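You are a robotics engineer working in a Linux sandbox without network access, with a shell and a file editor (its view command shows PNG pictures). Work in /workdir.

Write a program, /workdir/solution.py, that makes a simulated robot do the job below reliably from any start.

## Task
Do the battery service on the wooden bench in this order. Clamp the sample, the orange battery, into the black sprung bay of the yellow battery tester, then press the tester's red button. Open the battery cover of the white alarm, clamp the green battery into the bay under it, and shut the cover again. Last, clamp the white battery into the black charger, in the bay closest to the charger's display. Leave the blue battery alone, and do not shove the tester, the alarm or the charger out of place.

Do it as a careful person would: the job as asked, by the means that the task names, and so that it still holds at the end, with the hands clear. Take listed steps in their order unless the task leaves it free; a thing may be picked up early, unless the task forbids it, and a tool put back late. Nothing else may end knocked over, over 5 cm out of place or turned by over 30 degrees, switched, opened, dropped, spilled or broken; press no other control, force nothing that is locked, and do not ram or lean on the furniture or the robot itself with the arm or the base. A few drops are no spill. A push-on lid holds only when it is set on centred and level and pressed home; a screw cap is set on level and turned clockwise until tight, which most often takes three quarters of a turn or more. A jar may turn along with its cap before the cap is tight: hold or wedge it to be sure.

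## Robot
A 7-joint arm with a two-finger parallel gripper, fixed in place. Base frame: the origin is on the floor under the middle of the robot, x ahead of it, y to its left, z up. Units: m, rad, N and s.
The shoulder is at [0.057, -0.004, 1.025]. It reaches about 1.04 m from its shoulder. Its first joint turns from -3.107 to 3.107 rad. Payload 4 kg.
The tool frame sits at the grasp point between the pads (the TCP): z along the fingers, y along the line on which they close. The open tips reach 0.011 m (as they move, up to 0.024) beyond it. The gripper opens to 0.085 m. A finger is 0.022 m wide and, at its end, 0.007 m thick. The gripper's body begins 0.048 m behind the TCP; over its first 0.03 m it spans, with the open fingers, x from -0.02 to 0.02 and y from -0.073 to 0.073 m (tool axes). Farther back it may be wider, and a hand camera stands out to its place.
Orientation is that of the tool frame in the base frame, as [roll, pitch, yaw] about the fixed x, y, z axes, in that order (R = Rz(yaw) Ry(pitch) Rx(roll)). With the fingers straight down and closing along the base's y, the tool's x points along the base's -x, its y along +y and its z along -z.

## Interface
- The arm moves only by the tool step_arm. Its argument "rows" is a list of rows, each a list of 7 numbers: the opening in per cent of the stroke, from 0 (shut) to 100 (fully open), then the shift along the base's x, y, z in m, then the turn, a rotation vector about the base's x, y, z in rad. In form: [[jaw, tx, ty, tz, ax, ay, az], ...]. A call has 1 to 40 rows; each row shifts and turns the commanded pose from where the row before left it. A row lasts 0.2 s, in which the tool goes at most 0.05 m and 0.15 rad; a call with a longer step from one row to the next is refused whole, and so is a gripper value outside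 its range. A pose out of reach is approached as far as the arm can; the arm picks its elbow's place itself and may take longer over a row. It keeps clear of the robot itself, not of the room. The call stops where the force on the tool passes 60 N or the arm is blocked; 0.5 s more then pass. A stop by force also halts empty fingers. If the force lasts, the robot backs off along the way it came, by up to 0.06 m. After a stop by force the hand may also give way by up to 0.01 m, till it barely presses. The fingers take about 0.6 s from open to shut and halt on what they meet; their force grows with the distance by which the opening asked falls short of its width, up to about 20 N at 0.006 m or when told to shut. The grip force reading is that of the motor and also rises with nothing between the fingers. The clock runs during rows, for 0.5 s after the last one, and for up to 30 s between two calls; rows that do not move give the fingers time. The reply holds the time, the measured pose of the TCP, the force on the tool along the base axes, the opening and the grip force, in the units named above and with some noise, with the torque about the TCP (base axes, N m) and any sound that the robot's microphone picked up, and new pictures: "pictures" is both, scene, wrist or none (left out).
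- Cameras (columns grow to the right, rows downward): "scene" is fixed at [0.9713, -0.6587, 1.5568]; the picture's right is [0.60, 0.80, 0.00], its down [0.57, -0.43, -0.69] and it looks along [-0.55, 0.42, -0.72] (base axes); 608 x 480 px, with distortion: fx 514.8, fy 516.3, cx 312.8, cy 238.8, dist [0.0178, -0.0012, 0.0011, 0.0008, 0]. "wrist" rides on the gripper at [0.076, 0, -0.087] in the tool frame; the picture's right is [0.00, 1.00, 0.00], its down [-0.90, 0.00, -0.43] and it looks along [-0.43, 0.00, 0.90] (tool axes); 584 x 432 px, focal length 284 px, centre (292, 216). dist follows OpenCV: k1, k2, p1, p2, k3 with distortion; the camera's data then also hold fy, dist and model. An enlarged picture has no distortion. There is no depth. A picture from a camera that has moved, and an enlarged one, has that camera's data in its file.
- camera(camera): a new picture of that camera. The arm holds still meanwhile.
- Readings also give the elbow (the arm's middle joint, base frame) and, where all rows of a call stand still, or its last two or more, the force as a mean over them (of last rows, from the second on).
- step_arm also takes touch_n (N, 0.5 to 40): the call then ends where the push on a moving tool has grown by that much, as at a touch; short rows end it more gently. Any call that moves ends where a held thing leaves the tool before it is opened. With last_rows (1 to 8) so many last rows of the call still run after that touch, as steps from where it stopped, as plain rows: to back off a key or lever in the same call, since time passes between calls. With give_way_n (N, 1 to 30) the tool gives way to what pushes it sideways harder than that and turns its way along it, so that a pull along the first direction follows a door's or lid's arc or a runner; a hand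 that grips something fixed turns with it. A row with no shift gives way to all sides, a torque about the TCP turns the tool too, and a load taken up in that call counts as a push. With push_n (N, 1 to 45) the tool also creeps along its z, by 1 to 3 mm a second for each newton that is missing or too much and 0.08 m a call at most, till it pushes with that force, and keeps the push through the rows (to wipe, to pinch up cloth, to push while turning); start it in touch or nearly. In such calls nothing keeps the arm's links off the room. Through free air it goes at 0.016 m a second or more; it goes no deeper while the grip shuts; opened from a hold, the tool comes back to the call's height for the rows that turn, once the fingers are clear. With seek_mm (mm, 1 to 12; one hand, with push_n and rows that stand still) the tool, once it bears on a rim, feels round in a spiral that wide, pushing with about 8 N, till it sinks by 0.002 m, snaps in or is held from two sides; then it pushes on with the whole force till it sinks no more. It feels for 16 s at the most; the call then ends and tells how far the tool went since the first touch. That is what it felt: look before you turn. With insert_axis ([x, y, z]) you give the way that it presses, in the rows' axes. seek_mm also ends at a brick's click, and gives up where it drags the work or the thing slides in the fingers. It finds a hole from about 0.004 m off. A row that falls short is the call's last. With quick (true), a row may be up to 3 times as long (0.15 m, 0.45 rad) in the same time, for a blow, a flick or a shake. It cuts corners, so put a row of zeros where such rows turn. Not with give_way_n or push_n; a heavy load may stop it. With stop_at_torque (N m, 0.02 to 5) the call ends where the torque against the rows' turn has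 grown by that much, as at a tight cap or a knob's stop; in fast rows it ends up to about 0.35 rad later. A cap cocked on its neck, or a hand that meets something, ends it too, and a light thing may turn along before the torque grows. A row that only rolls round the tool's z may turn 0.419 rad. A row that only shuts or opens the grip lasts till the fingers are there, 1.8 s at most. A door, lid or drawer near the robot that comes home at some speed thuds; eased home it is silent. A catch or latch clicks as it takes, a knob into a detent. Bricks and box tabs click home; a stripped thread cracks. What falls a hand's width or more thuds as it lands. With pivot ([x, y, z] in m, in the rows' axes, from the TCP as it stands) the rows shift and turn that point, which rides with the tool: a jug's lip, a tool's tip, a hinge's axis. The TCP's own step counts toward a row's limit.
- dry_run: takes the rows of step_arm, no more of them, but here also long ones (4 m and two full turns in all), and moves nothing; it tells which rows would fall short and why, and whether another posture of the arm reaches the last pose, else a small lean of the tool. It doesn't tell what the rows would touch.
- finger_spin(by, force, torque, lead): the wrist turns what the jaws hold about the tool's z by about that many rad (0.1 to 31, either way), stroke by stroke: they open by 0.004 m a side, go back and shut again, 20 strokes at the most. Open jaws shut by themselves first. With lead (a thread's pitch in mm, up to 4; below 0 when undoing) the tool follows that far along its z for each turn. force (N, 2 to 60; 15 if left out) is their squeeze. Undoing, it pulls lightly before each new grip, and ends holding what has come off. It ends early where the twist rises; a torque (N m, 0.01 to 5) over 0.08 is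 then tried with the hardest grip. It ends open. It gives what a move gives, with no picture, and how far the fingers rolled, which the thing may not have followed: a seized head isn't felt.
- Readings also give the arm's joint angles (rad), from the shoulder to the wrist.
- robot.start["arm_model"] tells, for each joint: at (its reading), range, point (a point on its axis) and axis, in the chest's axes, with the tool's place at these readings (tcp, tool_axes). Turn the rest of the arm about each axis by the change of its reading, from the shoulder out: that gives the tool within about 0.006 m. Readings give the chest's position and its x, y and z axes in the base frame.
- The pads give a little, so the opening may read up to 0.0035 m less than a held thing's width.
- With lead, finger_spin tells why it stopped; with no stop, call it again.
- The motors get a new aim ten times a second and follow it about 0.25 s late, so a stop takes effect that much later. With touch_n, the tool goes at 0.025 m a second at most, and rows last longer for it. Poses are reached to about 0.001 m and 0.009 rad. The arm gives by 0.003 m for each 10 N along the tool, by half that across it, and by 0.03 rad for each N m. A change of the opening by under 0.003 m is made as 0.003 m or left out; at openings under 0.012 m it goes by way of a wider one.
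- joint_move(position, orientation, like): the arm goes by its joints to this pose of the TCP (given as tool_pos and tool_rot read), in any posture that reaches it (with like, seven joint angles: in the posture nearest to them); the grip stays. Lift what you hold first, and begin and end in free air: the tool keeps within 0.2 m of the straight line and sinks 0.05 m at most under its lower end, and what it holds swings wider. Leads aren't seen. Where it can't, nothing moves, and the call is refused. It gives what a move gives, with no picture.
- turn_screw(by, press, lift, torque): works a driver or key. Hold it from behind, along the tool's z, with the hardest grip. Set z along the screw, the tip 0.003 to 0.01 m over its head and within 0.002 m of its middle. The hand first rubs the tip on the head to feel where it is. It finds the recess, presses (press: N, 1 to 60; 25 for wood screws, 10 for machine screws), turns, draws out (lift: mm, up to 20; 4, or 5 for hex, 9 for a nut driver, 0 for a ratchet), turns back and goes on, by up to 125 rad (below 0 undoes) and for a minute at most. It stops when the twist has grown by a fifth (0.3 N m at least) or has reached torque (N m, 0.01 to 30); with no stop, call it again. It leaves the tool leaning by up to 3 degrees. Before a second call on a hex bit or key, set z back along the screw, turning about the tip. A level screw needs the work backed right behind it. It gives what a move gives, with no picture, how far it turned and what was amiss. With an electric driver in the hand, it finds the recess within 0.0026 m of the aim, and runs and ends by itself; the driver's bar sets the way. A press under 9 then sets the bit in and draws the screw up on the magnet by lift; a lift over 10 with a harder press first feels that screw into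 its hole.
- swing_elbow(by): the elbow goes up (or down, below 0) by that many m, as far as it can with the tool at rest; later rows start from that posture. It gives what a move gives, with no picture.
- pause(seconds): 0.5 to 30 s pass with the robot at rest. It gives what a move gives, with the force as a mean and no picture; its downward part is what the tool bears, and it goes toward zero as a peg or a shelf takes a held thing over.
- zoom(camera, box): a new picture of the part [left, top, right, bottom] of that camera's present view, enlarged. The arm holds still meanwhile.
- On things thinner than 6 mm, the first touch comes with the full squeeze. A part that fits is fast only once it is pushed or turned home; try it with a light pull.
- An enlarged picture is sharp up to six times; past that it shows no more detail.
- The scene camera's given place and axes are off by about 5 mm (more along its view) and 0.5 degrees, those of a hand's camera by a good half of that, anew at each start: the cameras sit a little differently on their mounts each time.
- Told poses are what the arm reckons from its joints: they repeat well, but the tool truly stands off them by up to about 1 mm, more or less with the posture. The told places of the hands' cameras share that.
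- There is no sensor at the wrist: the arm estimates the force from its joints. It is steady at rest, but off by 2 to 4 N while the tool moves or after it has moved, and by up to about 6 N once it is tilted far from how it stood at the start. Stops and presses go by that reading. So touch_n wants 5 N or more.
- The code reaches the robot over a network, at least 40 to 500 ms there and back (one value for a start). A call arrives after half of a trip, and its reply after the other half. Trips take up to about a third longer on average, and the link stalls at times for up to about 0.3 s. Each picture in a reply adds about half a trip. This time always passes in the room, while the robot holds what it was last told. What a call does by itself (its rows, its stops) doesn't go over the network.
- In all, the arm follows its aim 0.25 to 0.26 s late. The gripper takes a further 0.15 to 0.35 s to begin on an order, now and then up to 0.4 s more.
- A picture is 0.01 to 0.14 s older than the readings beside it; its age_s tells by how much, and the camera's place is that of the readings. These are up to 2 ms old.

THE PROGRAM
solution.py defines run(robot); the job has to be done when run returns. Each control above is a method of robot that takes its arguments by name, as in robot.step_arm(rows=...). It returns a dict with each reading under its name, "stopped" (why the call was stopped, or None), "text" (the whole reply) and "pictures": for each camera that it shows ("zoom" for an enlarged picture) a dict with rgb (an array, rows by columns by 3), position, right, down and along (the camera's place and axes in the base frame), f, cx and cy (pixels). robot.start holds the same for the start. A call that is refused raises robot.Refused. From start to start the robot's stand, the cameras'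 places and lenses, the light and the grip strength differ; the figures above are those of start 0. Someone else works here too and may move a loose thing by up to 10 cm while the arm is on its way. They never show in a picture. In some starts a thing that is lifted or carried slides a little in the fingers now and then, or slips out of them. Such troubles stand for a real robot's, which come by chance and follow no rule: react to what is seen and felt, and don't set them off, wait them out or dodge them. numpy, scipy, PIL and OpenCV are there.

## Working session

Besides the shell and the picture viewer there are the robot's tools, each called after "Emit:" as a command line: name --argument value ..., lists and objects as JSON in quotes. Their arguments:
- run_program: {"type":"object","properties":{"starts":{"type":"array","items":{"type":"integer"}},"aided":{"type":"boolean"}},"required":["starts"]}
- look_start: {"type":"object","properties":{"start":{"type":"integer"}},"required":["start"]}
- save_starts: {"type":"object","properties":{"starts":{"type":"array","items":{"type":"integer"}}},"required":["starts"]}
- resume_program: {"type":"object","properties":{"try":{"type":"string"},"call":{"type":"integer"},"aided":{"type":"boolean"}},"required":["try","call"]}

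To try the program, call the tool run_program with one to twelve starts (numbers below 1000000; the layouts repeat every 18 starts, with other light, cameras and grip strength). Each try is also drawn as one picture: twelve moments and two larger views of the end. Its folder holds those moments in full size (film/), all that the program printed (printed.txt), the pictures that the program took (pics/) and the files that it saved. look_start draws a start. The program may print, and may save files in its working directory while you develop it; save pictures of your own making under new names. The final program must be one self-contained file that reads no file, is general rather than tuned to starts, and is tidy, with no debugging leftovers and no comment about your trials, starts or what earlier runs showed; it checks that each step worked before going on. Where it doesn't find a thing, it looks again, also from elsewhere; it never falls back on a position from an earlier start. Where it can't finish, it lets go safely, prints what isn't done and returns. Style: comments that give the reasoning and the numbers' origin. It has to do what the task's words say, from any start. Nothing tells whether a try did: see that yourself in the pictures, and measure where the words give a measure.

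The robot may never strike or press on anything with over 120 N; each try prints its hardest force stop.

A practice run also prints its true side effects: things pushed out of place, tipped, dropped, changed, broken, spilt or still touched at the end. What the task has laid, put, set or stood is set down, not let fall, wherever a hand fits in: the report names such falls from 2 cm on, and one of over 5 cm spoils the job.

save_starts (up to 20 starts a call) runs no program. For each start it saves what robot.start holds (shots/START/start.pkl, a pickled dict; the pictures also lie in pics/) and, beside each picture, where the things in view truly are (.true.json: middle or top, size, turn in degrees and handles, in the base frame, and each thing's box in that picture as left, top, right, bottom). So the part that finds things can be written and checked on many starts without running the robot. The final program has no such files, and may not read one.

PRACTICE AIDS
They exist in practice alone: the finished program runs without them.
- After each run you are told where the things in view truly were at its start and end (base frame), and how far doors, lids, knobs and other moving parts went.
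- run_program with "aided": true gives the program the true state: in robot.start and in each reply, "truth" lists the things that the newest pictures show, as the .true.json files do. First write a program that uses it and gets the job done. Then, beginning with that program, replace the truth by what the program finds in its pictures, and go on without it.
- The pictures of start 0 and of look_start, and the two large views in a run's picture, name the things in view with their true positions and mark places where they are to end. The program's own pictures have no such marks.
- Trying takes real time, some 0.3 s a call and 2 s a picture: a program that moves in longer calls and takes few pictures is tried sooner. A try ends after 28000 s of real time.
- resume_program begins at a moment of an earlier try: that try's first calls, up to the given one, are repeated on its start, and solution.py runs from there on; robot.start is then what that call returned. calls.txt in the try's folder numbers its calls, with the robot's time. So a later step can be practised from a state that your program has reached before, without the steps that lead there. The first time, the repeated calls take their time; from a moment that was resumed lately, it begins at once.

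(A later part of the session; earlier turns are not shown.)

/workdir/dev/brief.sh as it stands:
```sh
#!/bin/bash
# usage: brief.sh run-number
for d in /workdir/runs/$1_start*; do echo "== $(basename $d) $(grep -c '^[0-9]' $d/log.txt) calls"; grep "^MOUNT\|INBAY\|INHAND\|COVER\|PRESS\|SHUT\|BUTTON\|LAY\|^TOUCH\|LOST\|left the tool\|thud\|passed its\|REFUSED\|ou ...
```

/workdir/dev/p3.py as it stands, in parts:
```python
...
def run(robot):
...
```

Emit:
run_program --starts '[0,2,4,7]' --aided true

```text
start 0: the program ran to its end; ended at 360 s after 219 calls; force stops 0; side effects: none; picture: runs/014_start0/film.png
truly, at the start (base frame, m): rechargeable battery middle [0.519, -0.273, 0.857], turned 135.0 degrees; battery tester bay top [0.553, -0.072, 0.866], turned 45.0 degrees; battery tester test button middle [0.598, -0.081, 0.868], slid to -0.0 (shut 0.0, open 0.002); alarm battery cover middle [0.458, -0.522, 0.882], turned to -0.0 degrees (shut 0.0, open 105.0); rechargeable battery middle [0.364, -0.329, 0.857], turned -45.0 degrees; alarm battery bay top [0.457, -0.521, 0.862], turned -135.0 degrees; rechargeable battery middle [0.442, -0.195, 0.857], turned 135.0 degrees; charger front bay top [0.749, -0.446, 0.87], turned -135.0 degrees; battery tester middle [0.567, -0.087, 0.863], turned 45.0 degrees; blusher brush middle [0.714, -0.134, 0.863], turned 50.0 degrees; rechargeable battery middle [0.35, -0.244, 0.857], turned 135.0 degrees
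truly, at the end (base frame, m): rechargeable battery middle [0.556, -0.069, 0.873], turned -46.0 degrees; battery tester bay top [0.555, -0.069, 0.866], turned 43.0 degrees; battery tester test button middle [0.6, -0.079, 0.868], slid to -0.0 (shut 0.0, open 0.002); alarm battery cover middle [0.462, -0.528, 0.882], turned to -0.0 degrees (shut 0.0, open 105.0); alarm battery bay top [0.461, -0.527, 0.862], turned -135.0 degrees; rechargeable battery middle [0.748, -0.449, 0.877], turned 134.0 degrees; charger front bay top [0.748, -0.448, 0.87], turned -134.0 degrees; charger rear bay spring middle [0.79, -0.454, 0.876], slid to -0.0 (shut 0.0, open 0.002); battery charger middle [0.751, -0.451, 0.865], turned -134.0 degrees; brush washer ribbed disc middle [0.877, -0.333, 0.894], turned to -0.0 degrees (shut 0.0, open 360.0); brush washer middle [0.868, -0.324, 0.898], turned -135.0 degrees; battery charger cord middle [0.868, -0.529, 0.86]; electric toothbrush middle [0.657, -0.58, 0.937], turned -135.0 degrees; toothbrush charger middle [0.657, -0.58, 0.866], turned -135.0 degrees; toothbrush head middle [0.656, -0.578, 1.05], turned -135.0 degrees; battery charger plug middle [0.939, -0.564, 0.921], turned -135.0 degrees
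truly, parts that move: battery tester test button slides from 0 (shut) to 2 (open) mm: -0 at the start, -0 to 1.7 on the way, -0 at the end; alarm battery cover turns from 0 (shut) to 105 (open) degrees: -0 at the start, -0 to 104.5 on the way, -0 at the end; battery tester bay spring slides from 0 (shut) to 2 (open) mm: -0 at the start, -0 to -0 on the way, -0 at the end; alarm test button slides from 0 (shut) to 2 (open) mm: -0 at the start, -0 to -0 on the way, -0 at the end; steriliser box start button slides from 0 (shut) to 2 (open) mm: -0 at the start, -0 to -0 on the way, -0 at the end; brush washer ribbed disc turns from 0 (shut) to 360 (open) degrees: -0 at the start, -0 to -0 on the way, -0 at the end; electric toothbrush power button slides from 0 (shut) to 2 (open) mm: -0 at the start, -0 to -0 on the way, -0 at the end; brush washer power button slides from 0 (shut) to 2 (open) mm: -0 at the start, -0 to -0 on the way, -0 at the end

start 2: the program ran to its end; ended at 423 s after 224 calls; force stops 0; side effects: none; picture: runs/014_start2/film.png
truly, at the start (base frame, m): rechargeable battery middle [0.449, -0.273, 0.857], turned 135.0 degrees; battery tester bay top [0.482, -0.072, 0.866], turned 45.0 degrees; battery tester test button middle [0.527, -0.081, 0.868], slid to -0.0 (shut 0.0, open 0.002); alarm battery cover middle [0.388, -0.522, 0.882], turned to -0.0 degrees (shut 0.0, open 105.0); rechargeable battery middle [0.294, -0.329, 0.857], turned -45.0 degrees; alarm battery bay top [0.386, -0.521, 0.862], turned -135.0 degrees; rechargeable battery middle [0.371, -0.195, 0.857], turned 135.0 degrees; charger front bay top [0.679, -0.446, 0.87], turned -135.0 degrees; battery tester middle [0.497, -0.087, 0.863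], turned 45.0 degrees; rechargeable battery middle [0.279, -0.244, 0.857], turned 135.0 degrees; blusher brush middle [0.643, -0.134, 0.863], turned 50.0 degrees; foundation brush middle [0.686, -0.177, 0.86], turned 50.0 degrees; alarm test button middle [0.334, -0.5, 0.884], slid to -0.0 (shut 0.0, open 0.002); carbon monoxide alarm middle [0.366, -0.5, 0.866], turned -135.0 degrees; brush washer power button middle [0.757, -0.284, 0.89], slid to -0.0 (shut 0.0, open 0.002); charger front bay spring middle [0.697, -0.428, 0.876], slid to -0.0 (shut 0.0, open 0.002)
truly, at the end (base frame, m): rechargeable battery middle [0.486, -0.07, 0.873], turned -46.0 degrees; battery tester bay top [0.485, -0.07, 0.866], turned 44.0 degrees; battery tester test button middle [0.53, -0.079, 0.868], slid to -0.0 (shut 0.0, open 0.002); alarm battery cover middle [0.391, -0.529, 0.882], turned to -0.0 degrees (shut 0.0, open 105.0); alarm battery bay top [0.389, -0.528, 0.862], turned -135.0 degrees; rechargeable battery middle [0.679, -0.448, 0.877], turned 135.0 degrees; charger front bay top [0.678, -0.447, 0.87], turned -135.0 degrees; charger rear bay spring middle [0.721, -0.453, 0.876], slid to -0.0 (shut 0.0, open 0.002); battery charger middle [0.682, -0.45, 0.865], turned -135.0 degrees; brush washer middle [0.797, -0.324, 0.898], turned -135.0 degrees; brush washer power button middle [0.757, -0.284, 0.89], slid to -0.0 (shut 0.0, open 0.002); battery charger cord middle [0.798, -0.529, 0.86]; electric toothbrush power button middle [0.576, -0.569, 0.957], slid to -0.0 (shut 0.0, open 0.002); electric toothbrush middle [0.587, -0.58, 0.937], turned -135.0 degrees; toothbrush charger middle [0.587, -0.58, 0.866], turned -135.0 degrees; battery charger plug middle [0.868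, -0.564, 0.921], turned -135.0 degrees
truly, parts that move: battery tester test button slides from 0 (shut) to 2 (open) mm: -0 at the start, -0 to 1.7 on the way, -0 at the end; alarm battery cover turns from 0 (shut) to 105 (open) degrees: -0 at the start, -0 to 105 on the way, -0 at the end; alarm test button slides from 0 (shut) to 2 (open) mm: -0 at the start, -0 to -0 on the way, -0 at the end; brush washer power button slides from 0 (shut) to 2 (open) mm: -0 at the start, -0 to -0 on the way, -0 at the end; charger front bay spring slides from 0 (shut) to 2 (open) mm: -0 at the start, -0 to 1.5 on the way, 1.5 at the end; battery tester bay spring slides from 0 (shut) to 2 (open) mm: -0 at the start, -0 to -0 on the way, -0 at the end; steriliser box start button slides from 0 (shut) to 2 (open) mm: -0 at the start, -0 to -0 on the way, -0 at the end; electric toothbrush power button slides from 0 (shut) to 2 (open) mm: -0 at the start, -0 to -0 on the way, -0 at the end

start 4: the program ran to its end; ended at 361 s after 224 calls; force stops 0; side effects: none; picture: runs/014_start4/film.png
truly, at the start (base frame, m): rechargeable battery middle [0.413, -0.237, 0.857], turned 135.0 degrees; battery tester bay top [0.447, -0.037, 0.866], turned 45.0 degrees; battery tester test button middle [0.492, -0.045, 0.868], slid to -0.0 (shut 0.0, open 0.002); alarm battery cover middle [0.352, -0.487, 0.882], turned to -0.0 degrees (shut 0.0, open 105.0); rechargeable battery middle [0.258, -0.293, 0.857], turned -45.0 degrees; alarm battery bay top [0.351, -0.485, 0.862], turned -135.0 degrees; rechargeable battery middle [0.336, -0.159, 0.857], turned 135.0 degrees; charger front bay top [0.643, -0.41, 0.87], turned -135.0 degrees; battery tester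 middle [0.461, -0.051, 0.863], turned 45.0 degrees; blusher brush middle [0.608, -0.099, 0.863], turned 50.0 degrees; foundation brush middle [0.651, -0.142, 0.86], turned 50.0 degrees; rechargeable battery middle [0.244, -0.209, 0.857], turned 135.0 degrees; nail buffer middle [0.778, 0.056, 0.861], turned 37.0 degrees
truly, at the end (base frame, m): rechargeable battery middle [0.461, -0.022, 0.873], turned -45.0 degrees; battery tester bay top [0.46, -0.022, 0.866], turned 45.0 degrees; battery tester test button middle [0.506, -0.031, 0.868], slid to -0.0 (shut 0.0, open 0.002); alarm battery cover middle [0.354, -0.49, 0.882], turned to -0.0 degrees (shut 0.0, open 105.0); alarm battery bay top [0.352, -0.488, 0.862], turned -135.0 degrees; rechargeable battery middle [0.642, -0.413, 0.877], turned 135.0 degrees; charger front bay top [0.642, -0.412, 0.87], turned -134.0 degrees; charger rear bay spring middle [0.685, -0.418, 0.876], slid to -0.0 (shut 0.0, open 0.002); battery charger middle [0.645, -0.416, 0.865], turned -134.0 degrees; brush washer ribbed disc middle [0.771, -0.297, 0.894], turned to -0.0 degrees (shut 0.0, open 360.0); brush washer middle [0.762, -0.288, 0.898], turned -135.0 degrees; battery charger cord middle [0.762, -0.494, 0.86]; electric toothbrush middle [0.551, -0.545, 0.937], turned -135.0 degrees; toothbrush charger middle [0.551, -0.545, 0.866], turned -135.0 degrees; toothbrush head middle [0.55, -0.543, 1.05], turned -135.0 degrees; brush washer cord middle [0.884, -0.375, 0.861]
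truly, parts that move: battery tester test button slides from 0 (shut) to 2 (open) mm: -0 at the start, -0 to 1.5 on the way, -0 at the end; alarm battery cover turns from 0 (shut) to 105 (open) degrees: -0 at the start, -0 to 105 on the way, -0 at the end; battery tester bay spring slides from 0 (shut) to 2 (open) mm: -0 at the start, -0 to -0 on the way, -0 at the end; brush washer power button slides from 0 (shut) to 2 (open) mm: -0 at the start, -0 to -0 on the way, -0 at the end; alarm test button slides from 0 (shut) to 2 (open) mm: -0 at the start, -0 to -0 on the way, -0 at the end; charger front bay spring slides from 0 (shut) to 2 (open) mm: -0 at the start, -0 to 1.6 on the way, 1.5 at the end; brush washer ribbed disc turns from 0 (shut) to 360 (open) degrees: -0 at the start, -0 to -0 on the way, -0 at the end; alarm battery bay spring slides from 0 (shut) to 2 (open) mm: -0 at the start, -0 to 1.4 on the way, 1.4 at the end

start 7: the program ran to its end; ended at 386 s after 226 calls; force stops 0; side effects: none; picture: runs/014_start7/film.png
truly, at the start (base frame, m): rechargeable battery middle [0.413, -0.237, 0.857], turned 135.0 degrees; battery tester bay top [0.447, -0.037, 0.866], turned 45.0 degrees; battery tester test button middle [0.492, -0.045, 0.868], slid to -0.0 (shut 0.0, open 0.002); alarm battery cover middle [0.352, -0.487, 0.882], turned to -0.0 degrees (shut 0.0, open 105.0); rechargeable battery middle [0.258, -0.293, 0.857], turned -45.0 degrees; alarm battery bay top [0.351, -0.485, 0.862], turned -135.0 degrees; rechargeable battery middle [0.336, -0.159, 0.857], turned 135.0 degrees; charger front bay top [0.643, -0.41, 0.87], turned -135.0 degrees; battery tester middle [0.461, -0.051, 0.863], turned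 45.0 degrees; rechargeable battery middle [0.244, -0.209, 0.857], turned 135.0 degrees; blusher brush middle [0.608, -0.099, 0.863], turned 50.0 degrees; foundation brush middle [0.651, -0.142, 0.86], turned 50.0 degrees
truly, at the end (base frame, m): rechargeable battery middle [0.449, -0.034, 0.873], turned -46.0 degrees; battery tester bay top [0.449, -0.035, 0.866], turned 44.0 degrees; battery tester test button middle [0.494, -0.044, 0.868], slid to -0.0 (shut 0.0, open 0.002); alarm battery cover middle [0.351, -0.491, 0.882], turned to -0.0 degrees (shut 0.0, open 105.0); alarm battery bay top [0.349, -0.489, 0.862], turned -136.0 degrees; rechargeable battery middle [0.642, -0.412, 0.877], turned 136.0 degrees; charger front bay top [0.642, -0.412, 0.87], turned -134.0 degrees; charger rear bay spring middle [0.685, -0.418, 0.876], slid to -0.0 (shut 0.0, open 0.002); battery charger middle [0.645, -0.415, 0.865], turned -134.0 degrees; brush washer ribbed disc middle [0.771, -0.297, 0.894], turned to -0.0 degrees (shut 0.0, open 360.0); brush washer middle [0.762, -0.288, 0.898], turned -135.0 degrees; battery charger cord middle [0.762, -0.494, 0.86]; electric toothbrush middle [0.551, -0.545, 0.937], turned -135.0 degrees; toothbrush charger middle [0.551, -0.545, 0.866], turned -135.0 degrees; toothbrush head middle [0.55, -0.543, 1.05], turned -135.0 degrees; brush washer cord middle [0.884, -0.375, 0.861]
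truly, parts that move: battery tester test button slides from 0 (shut) to 2 (open) mm: -0 at the start, -0 to 1.7 on the way, -0 at the end; alarm battery cover turns from 0 (shut) to 105 (open) degrees: -0 at the start, -0 to 105 on the way, -0 at the end; battery tester bay spring slides from 0 (shut) to 2 (open) mm: -0 at the start, -0 to 1.4 on the way, 1.4 at the end; brush washer power button slides from 0 (shut) to 2 (open) mm: -0 at the start, -0 to -0 on the way, -0 at the end; charger front bay spring slides from 0 (shut) to 2 (open) mm: -0 at the start, -0 to 1.5 on the way, 1.5 at the end; alarm test button slides from 0 (shut) to 2 (open) mm: -0 at the start, -0 to -0 on the way, -0 at the end; electric toothbrush power button slides from 0 (shut) to 2 (open) mm: -0 at the start, -0 to -0 on the way, -0 at the end; steriliser box start button slides from 0 (shut) to 2 (open) mm: -0 at the start, -0 to -0 on the way, -0 at the end
```

```bash
/workdir/dev/brief.sh 014
```

```text
== 014_start0 219 calls
MOUNT [ 0.932 -1.075 -2.016 0.136 -0.114 -0.058] 849.4745485301293
TOUCH -1.6;INHAND 0.1 0.67 truth [1.1, 0.3, 0.6], 135.0, 90;INHAND 1.3 0.55 truth [1. , 0.1, 1.1], -44.0, 97; LAY tilt 13 off [-0.2 -0.4 -0.2];INBAY [ 0. -0.7] 1.8 1.0 True truth [ 0.7, -0.7, 12. ], -45.0, 101; PRESS -9 18 [-0.1 -0.2 3.7]; PRESS -9 30 [ 0.3 0.6 -1.6]; PRESS 9 18 [ 1.8 0.2 -1.5];INBAY [ 0.1 -0.7] 0.9 0.95 True truth [ 0.7, -0.7, 7. ], -46.0, 90
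BUTTON True [ 0.5 0.1 -2.1];COVER -1 truth -0.0;COVER 46 truth 48.5;COVER 103 truth 104.3
TOUCH -1.7;INHAND 0.2 0.73 truth [0.1, 0.1, 1.3], -45.0, 90;INHAND -1.1 0.63 truth [0.2, 0.3, 1.2], 134.0, 98; LAY tilt 13 off [ 0.3 -0.1 0.1];INBAY [ 0.1 -0.3] 0.6 0.95 True truth [ 0., 0., 13.], 134.0, 102; PRESS -9 18 [-0.7 0.9 -1.5]; PRESS 9 18 [-0. 0.7 -1.5];INBAY [-0.1 -1.7] 0.3 0.83 True truth [0. , 1.4, 7. ], 134.0, 90;COVER 103 truth 104.5;COVER 11 truth 12.8; SHUT 18 True [ 0.3 0.3 -0.3];COVER -1 truth -0.0
TOUCH -1.8;INHAND 0.6 0.58 truth [ 1.4, -0.1, -0.4], 135.0, 90;INHAND 1.0 0.71 truth [ 1.4, -0. , 0.1], 135.0, 103; LAY tilt 18 off [-0.1 -0.1 -0.2];INBAY [-0.1 0.4] -1.6 0.97 True truth [ 0.7, 0.7, 12. ], 131.0, 102; PRESS -9 18 [-1.1 1.9 -1.4]; PRESS 9 18 [-1.5 1.7 -1.5];INBAY [0.2 0.9] -1.4 0.95 True truth [0.7, 0.7, 7. ], 134.0, 90;
== 014_start2 224 calls
MOUNT [-3.27 -1.486 -3.95 0.081 0.105 -0.035] 849.3912083960653
TOUCH -1.5;INHAND 0.7 0.61 truth [1.8, 0.9, 0.2], 135.0, 90;INHAND 1.6 0.67 truth [0.9, 0.2, 0.8], -45.0, 99; LAY tilt 13 off [-0.6 0.4 -0.4];INBAY [ 0.1 -0.7] -2.3 0.81 True truth [ 0. , -1.4, 12. ], -45.0, 102; PRESS -9 18 [-0.6 -0.3 -1.3]; PRESS 9 18 [-0.1 -0.2 -1.4];INBAY [ 0.1 -1.4] 0.7 0.94 True truth [ 1.4, -1.4, 7. ], -46.0, 90
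BUTTON True [-0.1 -0.4 -1.8];COVER -1 truth -0.0;COVER 43 truth 46.2;COVER 103 truth 105.0
TOUCH -1.3;INHAND 0.4 0.55 truth [ 0.7, -0. , -0.1], -45.0, 90;INHAND -0.5 0.73 truth [ 0.5, -0.2, -0.1], 135.0, 98; LAY tilt 13 off [ 0.3 -0.1 -0.2];INBAY [-0.1 0.2] 0.9 0.97 True truth [ 0., 0., 12.], 134.0, 102; PRESS -9 18 [-0.8 1.4 -1.1]; PRESS 9 18 [ 0.8 0.6 -1.2];INBAY [0.1 0.7] -0.6 0.97 True truth [0.7, 0.7, 7. ], 134.0, 90;COVER 103 truth 105.0;COVER 11 truth 13.2; SHUT 18 True [0.7 0.6 0. ];COVER -1 truth -0.0
TOUCH -1.7;INHAND 3.1 0.63 truth [4.4, 0.1, 0. ], 135.0, 90;INHAND 4.1 0.61 truth [ 4.4, -0.5, 0.7], 135.0, 101; LAY tilt 13 off [ 0.7 -0.9 0.3];INBAY [0.2 1.5] -1.0 0.95 True truth [ 0. , 1.4, 12. ], 133.0, 103; PRESS -9 18 [-1.6 0.6 -0.8]; PRESS 9 18 [ 0.2 0.4 -1. ];INBAY [0.2 1.2] -0.1 0.98 True truth [0. , 1.4, 7. ], 135.0, 90;
== 014_start4 224 calls
MOUNT [-2.983 -0.619 -0.95 -0.132 -0.001 0.002] 848.9898309705002
TOUCH -1.2;INHAND 1.3 0.92 truth [ 2.2, -0.1, 0.7], 135.0, 90;INHAND 3.8 0.71 truth [2.5, 0.1, 0.4], -45.0, 98; LAY tilt 13 off [0.5 0.6 0.3];INBAY [ 0. -0.3] 1.4 0.99 True truth [ 1.4, 0. , 12. ], -45.0, 102; PRESS -9 18 [ 0. 0.1 -4.7];72 press_in<fit_cell t158 [456.1 -27.1 888.3] F [-0.4 -1.2 -1.7] w6.2 q [-1. 1.9 1. 0.3] e1.38 stopped in row 1: the held thing left the tool; the com;73 settle<press_in t159 [456.2 -27.3 884.9] F [-0.6 1.6 0.1] w6.2 q [-1. 1.9 1. 0.3] e1.38 stopped in row 1: the held thing left the tool; the command; PRESS 9 18 [ 0.6 0.3 -0.7];INBAY [ 0. -0.3] 0.5 0.95 True truth [ 0.7, -0.7, 7. ], -45.0, 90
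BUTTON True [-0. 0.4 -1.5];COVER -1 truth -0.0;COVER 46 truth 48.1;COVER 100 truth 104.9
TOUCH -1.2;INHAND 0.2 0.98 truth [-1.1, -0.3, -0.1], -45.0, 90;INHAND -2.5 0.94 truth [-0.9, 0.1, 0.4], 135.0, 98; LAY tilt 13 off [-0.7 0.6 0.2];INBAY [ 0.1 -0.2] -0.1 0.97 True truth [ 0.7, -0.7, 13. ], 134.0, 102; PRESS -9 18 [-0.7 0.8 -1. ]; PRESS 9 18 [ 0.1 0.5 -0.9];INBAY [-0. 0.2] -0.7 0.97 True truth [ 0.7, -0.7, 7. ], 134.0, 90;COVER 100 truth 105.0;COVER 10 truth 12.2; SHUT 18 True [ 0.2 -0.6 0.2];COVER -1 truth -0.0
TOUCH -1.2;INHAND 0.2 0.92 truth [ 1.4, 0.4, -0.1], 135.0, 90;INHAND 0.0 0.89 truth [ 1.4, -0.7, 0.4], 135.0, 99; LAY tilt 13 off [-0.1 -0.1 0.3];INBAY [ 0.2 -0.4] -0.3 0.97 True truth [ 0.7, -0.7, 12. ], 135.0, 103; PRESS -9 18 [-1. 0.7 -0.7]; PRESS 9 18 [-0.6 0.3 -1. ];INBAY [0.2 0.1] -0.8 0.97 True truth [0.7, 0.7, 7. ], 135.0, 90;
== 014_start7 226 calls
MOUNT [-1.998 1.728 2.666 -0.143 0.225 -0.044] 852.1616024550166
TOUCH -2.9;INHAND -0.0 0.76 truth [ 0.6, -1.5, -1.7], 135.0, 90;INHAND -1.8 0.67 truth [-1. , -0.3, -1.5], -45.0, 98; LAY tilt 13 off [ 0.3 -0.2 0.4];INBAY [-0.1 0.6] 0.8 0.99 True truth [-0. , 1.4, 12. ], -45.0, 101; PRESS -9 18 [ 0.3 0.8 -2.9]; PRESS 9 18 [ 0.7 0.6 -2.8];INBAY [-0.2 0.8] 0.5 0.92 True truth [0.7, 0.7, 7. ], -46.0, 90
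BUTTON True [ 0. -0.2 -2.9];COVER -1 truth -0.0;COVER 45 truth 47.6;COVER 100 truth 104.9
TOUCH -3.0;INHAND -0.8 0.63 truth [ 0. , 0.5, -0.5], -45.0, 90;INHAND 0.7 0.8 truth [ 0.9, -1.1, -2.1], 135.0, 98; LAY tilt 13 off [ 0.8 -0.3 0.4];INBAY [0.1 0.1] 0.7 0.95 True truth [ 0.7, 0.7, 12. ], 135.0, 103; PRESS -9 18 [-1.5 0.7 -1.7]; PRESS 9 18 [ 0.3 0.4 -1.5];INBAY [0.1 1. ] -0.3 0.97 True truth [-0. , 1.4, 7. ], 134.0, 90;COVER 100 truth 105.0;COVER 12 truth 13.6; SHUT 18 True [ 0.1 -0.5 -0.7];COVER -1 truth -0.0
TOUCH -3.1;INHAND -0.2 0.95 truth [ 0.4, -1.6, -1.4], 135.0, 90;INHAND -0.6 0.74 truth [ 0. , -1.6, -2.8], 135.0, 99; LAY tilt 13 off [0.3 0.1 0.4];INBAY [0.5 0.4] -0.0 0.89 True truth [-0., 0., 13.], 135.0, 101; PRESS -9 18 [-0.8 0.9 -1.1]; PRESS 9 18 [ 0.4 0.5 -1.2];INBAY [0.3 0.8] -0.2 0.82 True truth [-0., 0., 7.], 136.0, 90;
```

```bash
cd /workdir/runs; cat > ../dev/lg.sh <<'E'
#!/bin/bash
# usage: lg.sh run from to
awk -v a=$2 -v b=$3 '/^[0-9]+ /{n=$1} n>=a && n<=b' /workdir/runs/$1/log.txt | grep -v "${4:-search\| fit \|zoom}" | sed 's/<run.*<module>//; s/<run//g; s/<_run_code//; s/mean force.*//; s/stopped in row \([0-9]*\): the force on the tool changed.*/TOUCH\1/; s/array//g; s/ q \[[^]]*\] e[0-9.]*//; s/  */ /g' | cut -c1-160
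E
chmod +x ../dev/lg.sh; ../dev/lg.sh 014_start4 64 80; for s in 0 2 4 7; do echo "start $s"; python - <<E
import re
L=open('014_start$s/log.txt').read().split('\n'); last={}; n=''
for i,l in enumerate(L):
    if re.match(r'\d+ ',l): n=' '.join(l.split()[:3])[:50]
    if 'ERR' in l:
        name=l.split()[1]; f=max([x for x in L[i-2:i] if ' fit ' in x],key=lambda x:float(x.split()[-1])); v=[float(x) for x in re.findall(r'-?\d+\.?\d*',f)]
        if name in last and abs(v[0]-last[name][0])+abs(v[1]-last[name][1])>2.4 and int(n.split()[0])>14: print('  ',name,n,round(v[0]-last[name][0],1),round(v[1]-last[name][1],1))
        last[name]=v
E
done
```

```text
64 travel<find<in_bay t148 [433.1 -78.2 910.7] F [ 0.4 -0.3 -0.1] w17.9 
 ERR tester [ 1. 1.8 -1. ] 0.1
INBAY [ 0. -0.3] 1.4 0.99 True truth (([ 1.4, 0. , 12. ]), -45.0, 102)
67 grip<press_in<fit_cell t149 [433.2 -78.1 910.6] F [ 0.4 -0.5 -0.3] w8.2 
68 press_in<fit_cell t150 [442.6 -39.3 900. ] F [-1.3 1. -1.3] w8.2 
69 settle<press_in t151 [442.7 -39.4 890.7] F [ 0.6 0.6 -0.1] w8.2 
70 rise<press_in t155 [442.5 -39.3 873.8] F [-3.1 2.1 2.3] w12.5 TOUCH17
 PRESS -9 18 [ 0. 0.1 -4.7]
71 press_in<fit_cell t157 [442.6 -40. 888.5] F [-1.8 1.4 -2.4] w12.1 
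72 press_in<fit_cell t158 [456.1 -27.1 888.3] F [-0.4 -1.2 -1.7] w6.2 stopped in row 1: the held thing left the tool; the commanded pose is now the measured one
73 settle<press_in t159 [456.2 -27.3 884.9] F [-0.6 1.6 0.1] w6.2 stopped in row 1: the held thing left the tool; the commanded pose is now the measured one
74 rise<press_in t162 [455.6 -26.3 877.8] F [-2. -1.4 2.2] w6.2 TOUCH12
 PRESS 9 18 [ 0.6 0.3 -0.7]
75 press_in<fit_cell t163 [455.6 -27.9 887.5] F [-1.1 0.5 0.6] w6.2 
76 rise<press_in t164 [455.4 -27.7 908.1] F [ 0.4 -0.3 -1.2] w6.2 
77 travel<find<in_bay t165 [434.8 -76.3 909.9] F [-1.2 0.3 -0.7] w6.2 
 ERR tester [ 1.1 1.2 -1. ] -0.3
79 travel<find<in_bay t167 [447.9 -63.2 909.5] F [-0.3 1.6 -1. ] w6.2 
 ERR tester [ 1. 1.1 -1. ] -0.4
start 0
   tester 51 zoom zoom<measure<find<lay 0.8 2.1
   tester 60 zoom zoom<measure<find<in_bay 2.6 3.0
   alarm 101 zoom zoom<measure<find<look_at_cover 3.2 -1.7
   alarm 138 zoom zoom<measure<find<in_bay -1.7 -1.7
   charger 201 zoom zoom<measure<find<in_bay -1.7 -1.9
start 2
   tester 54 zoom zoom<measure<find<lay -2.4 3.8
   tester 65 zoom zoom<measure<find<in_bay 1.9 2.1
   alarm 94 zoom zoom<measure<find<look_at_cover -1.0 -2.3
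   alarm 107 zoom zoom<measure<find<look_at_cover 2.9 -2.6
   alarm 114 zoom zoom<measure<find<look_at_cover 1.8 -1.7
   alarm 142 zoom zoom<measure<find<in_bay -2.5 -1.1
   alarm 176 zoom zoom<measure<find<look_at_cover 1.0 -1.4
   white 182 zoom zoom<measure<pick<fit_cell 2.6 2.6
start 4
   tester 55 zoom zoom<measure<find<lay -3.3 1.0
   tester 65 zoom zoom<measure<find<in_bay 1.6 2.2
   tester 78 zoom zoom<measure<find<in_bay 12.1 12.4
   alarm 105 zoom zoom<measure<find<look_at_cover 4.0 -0.8
   alarm 142 zoom zoom<measure<find<in_bay -3.1 -0.6
   charger 206 zoom zoom<measure<find<in_bay -1.7 -1.6
start 7
   tester 56 zoom zoom<measure<find<lay -3.1 -2.5
   tester 67 zoom zoom<measure<find<in_bay 2.0 1.9
   alarm 145 zoom zoom<measure<find<in_bay -2.7 -0.7
   charger 208 zoom zoom<measure<find<in_bay -1.5 -1.7
```

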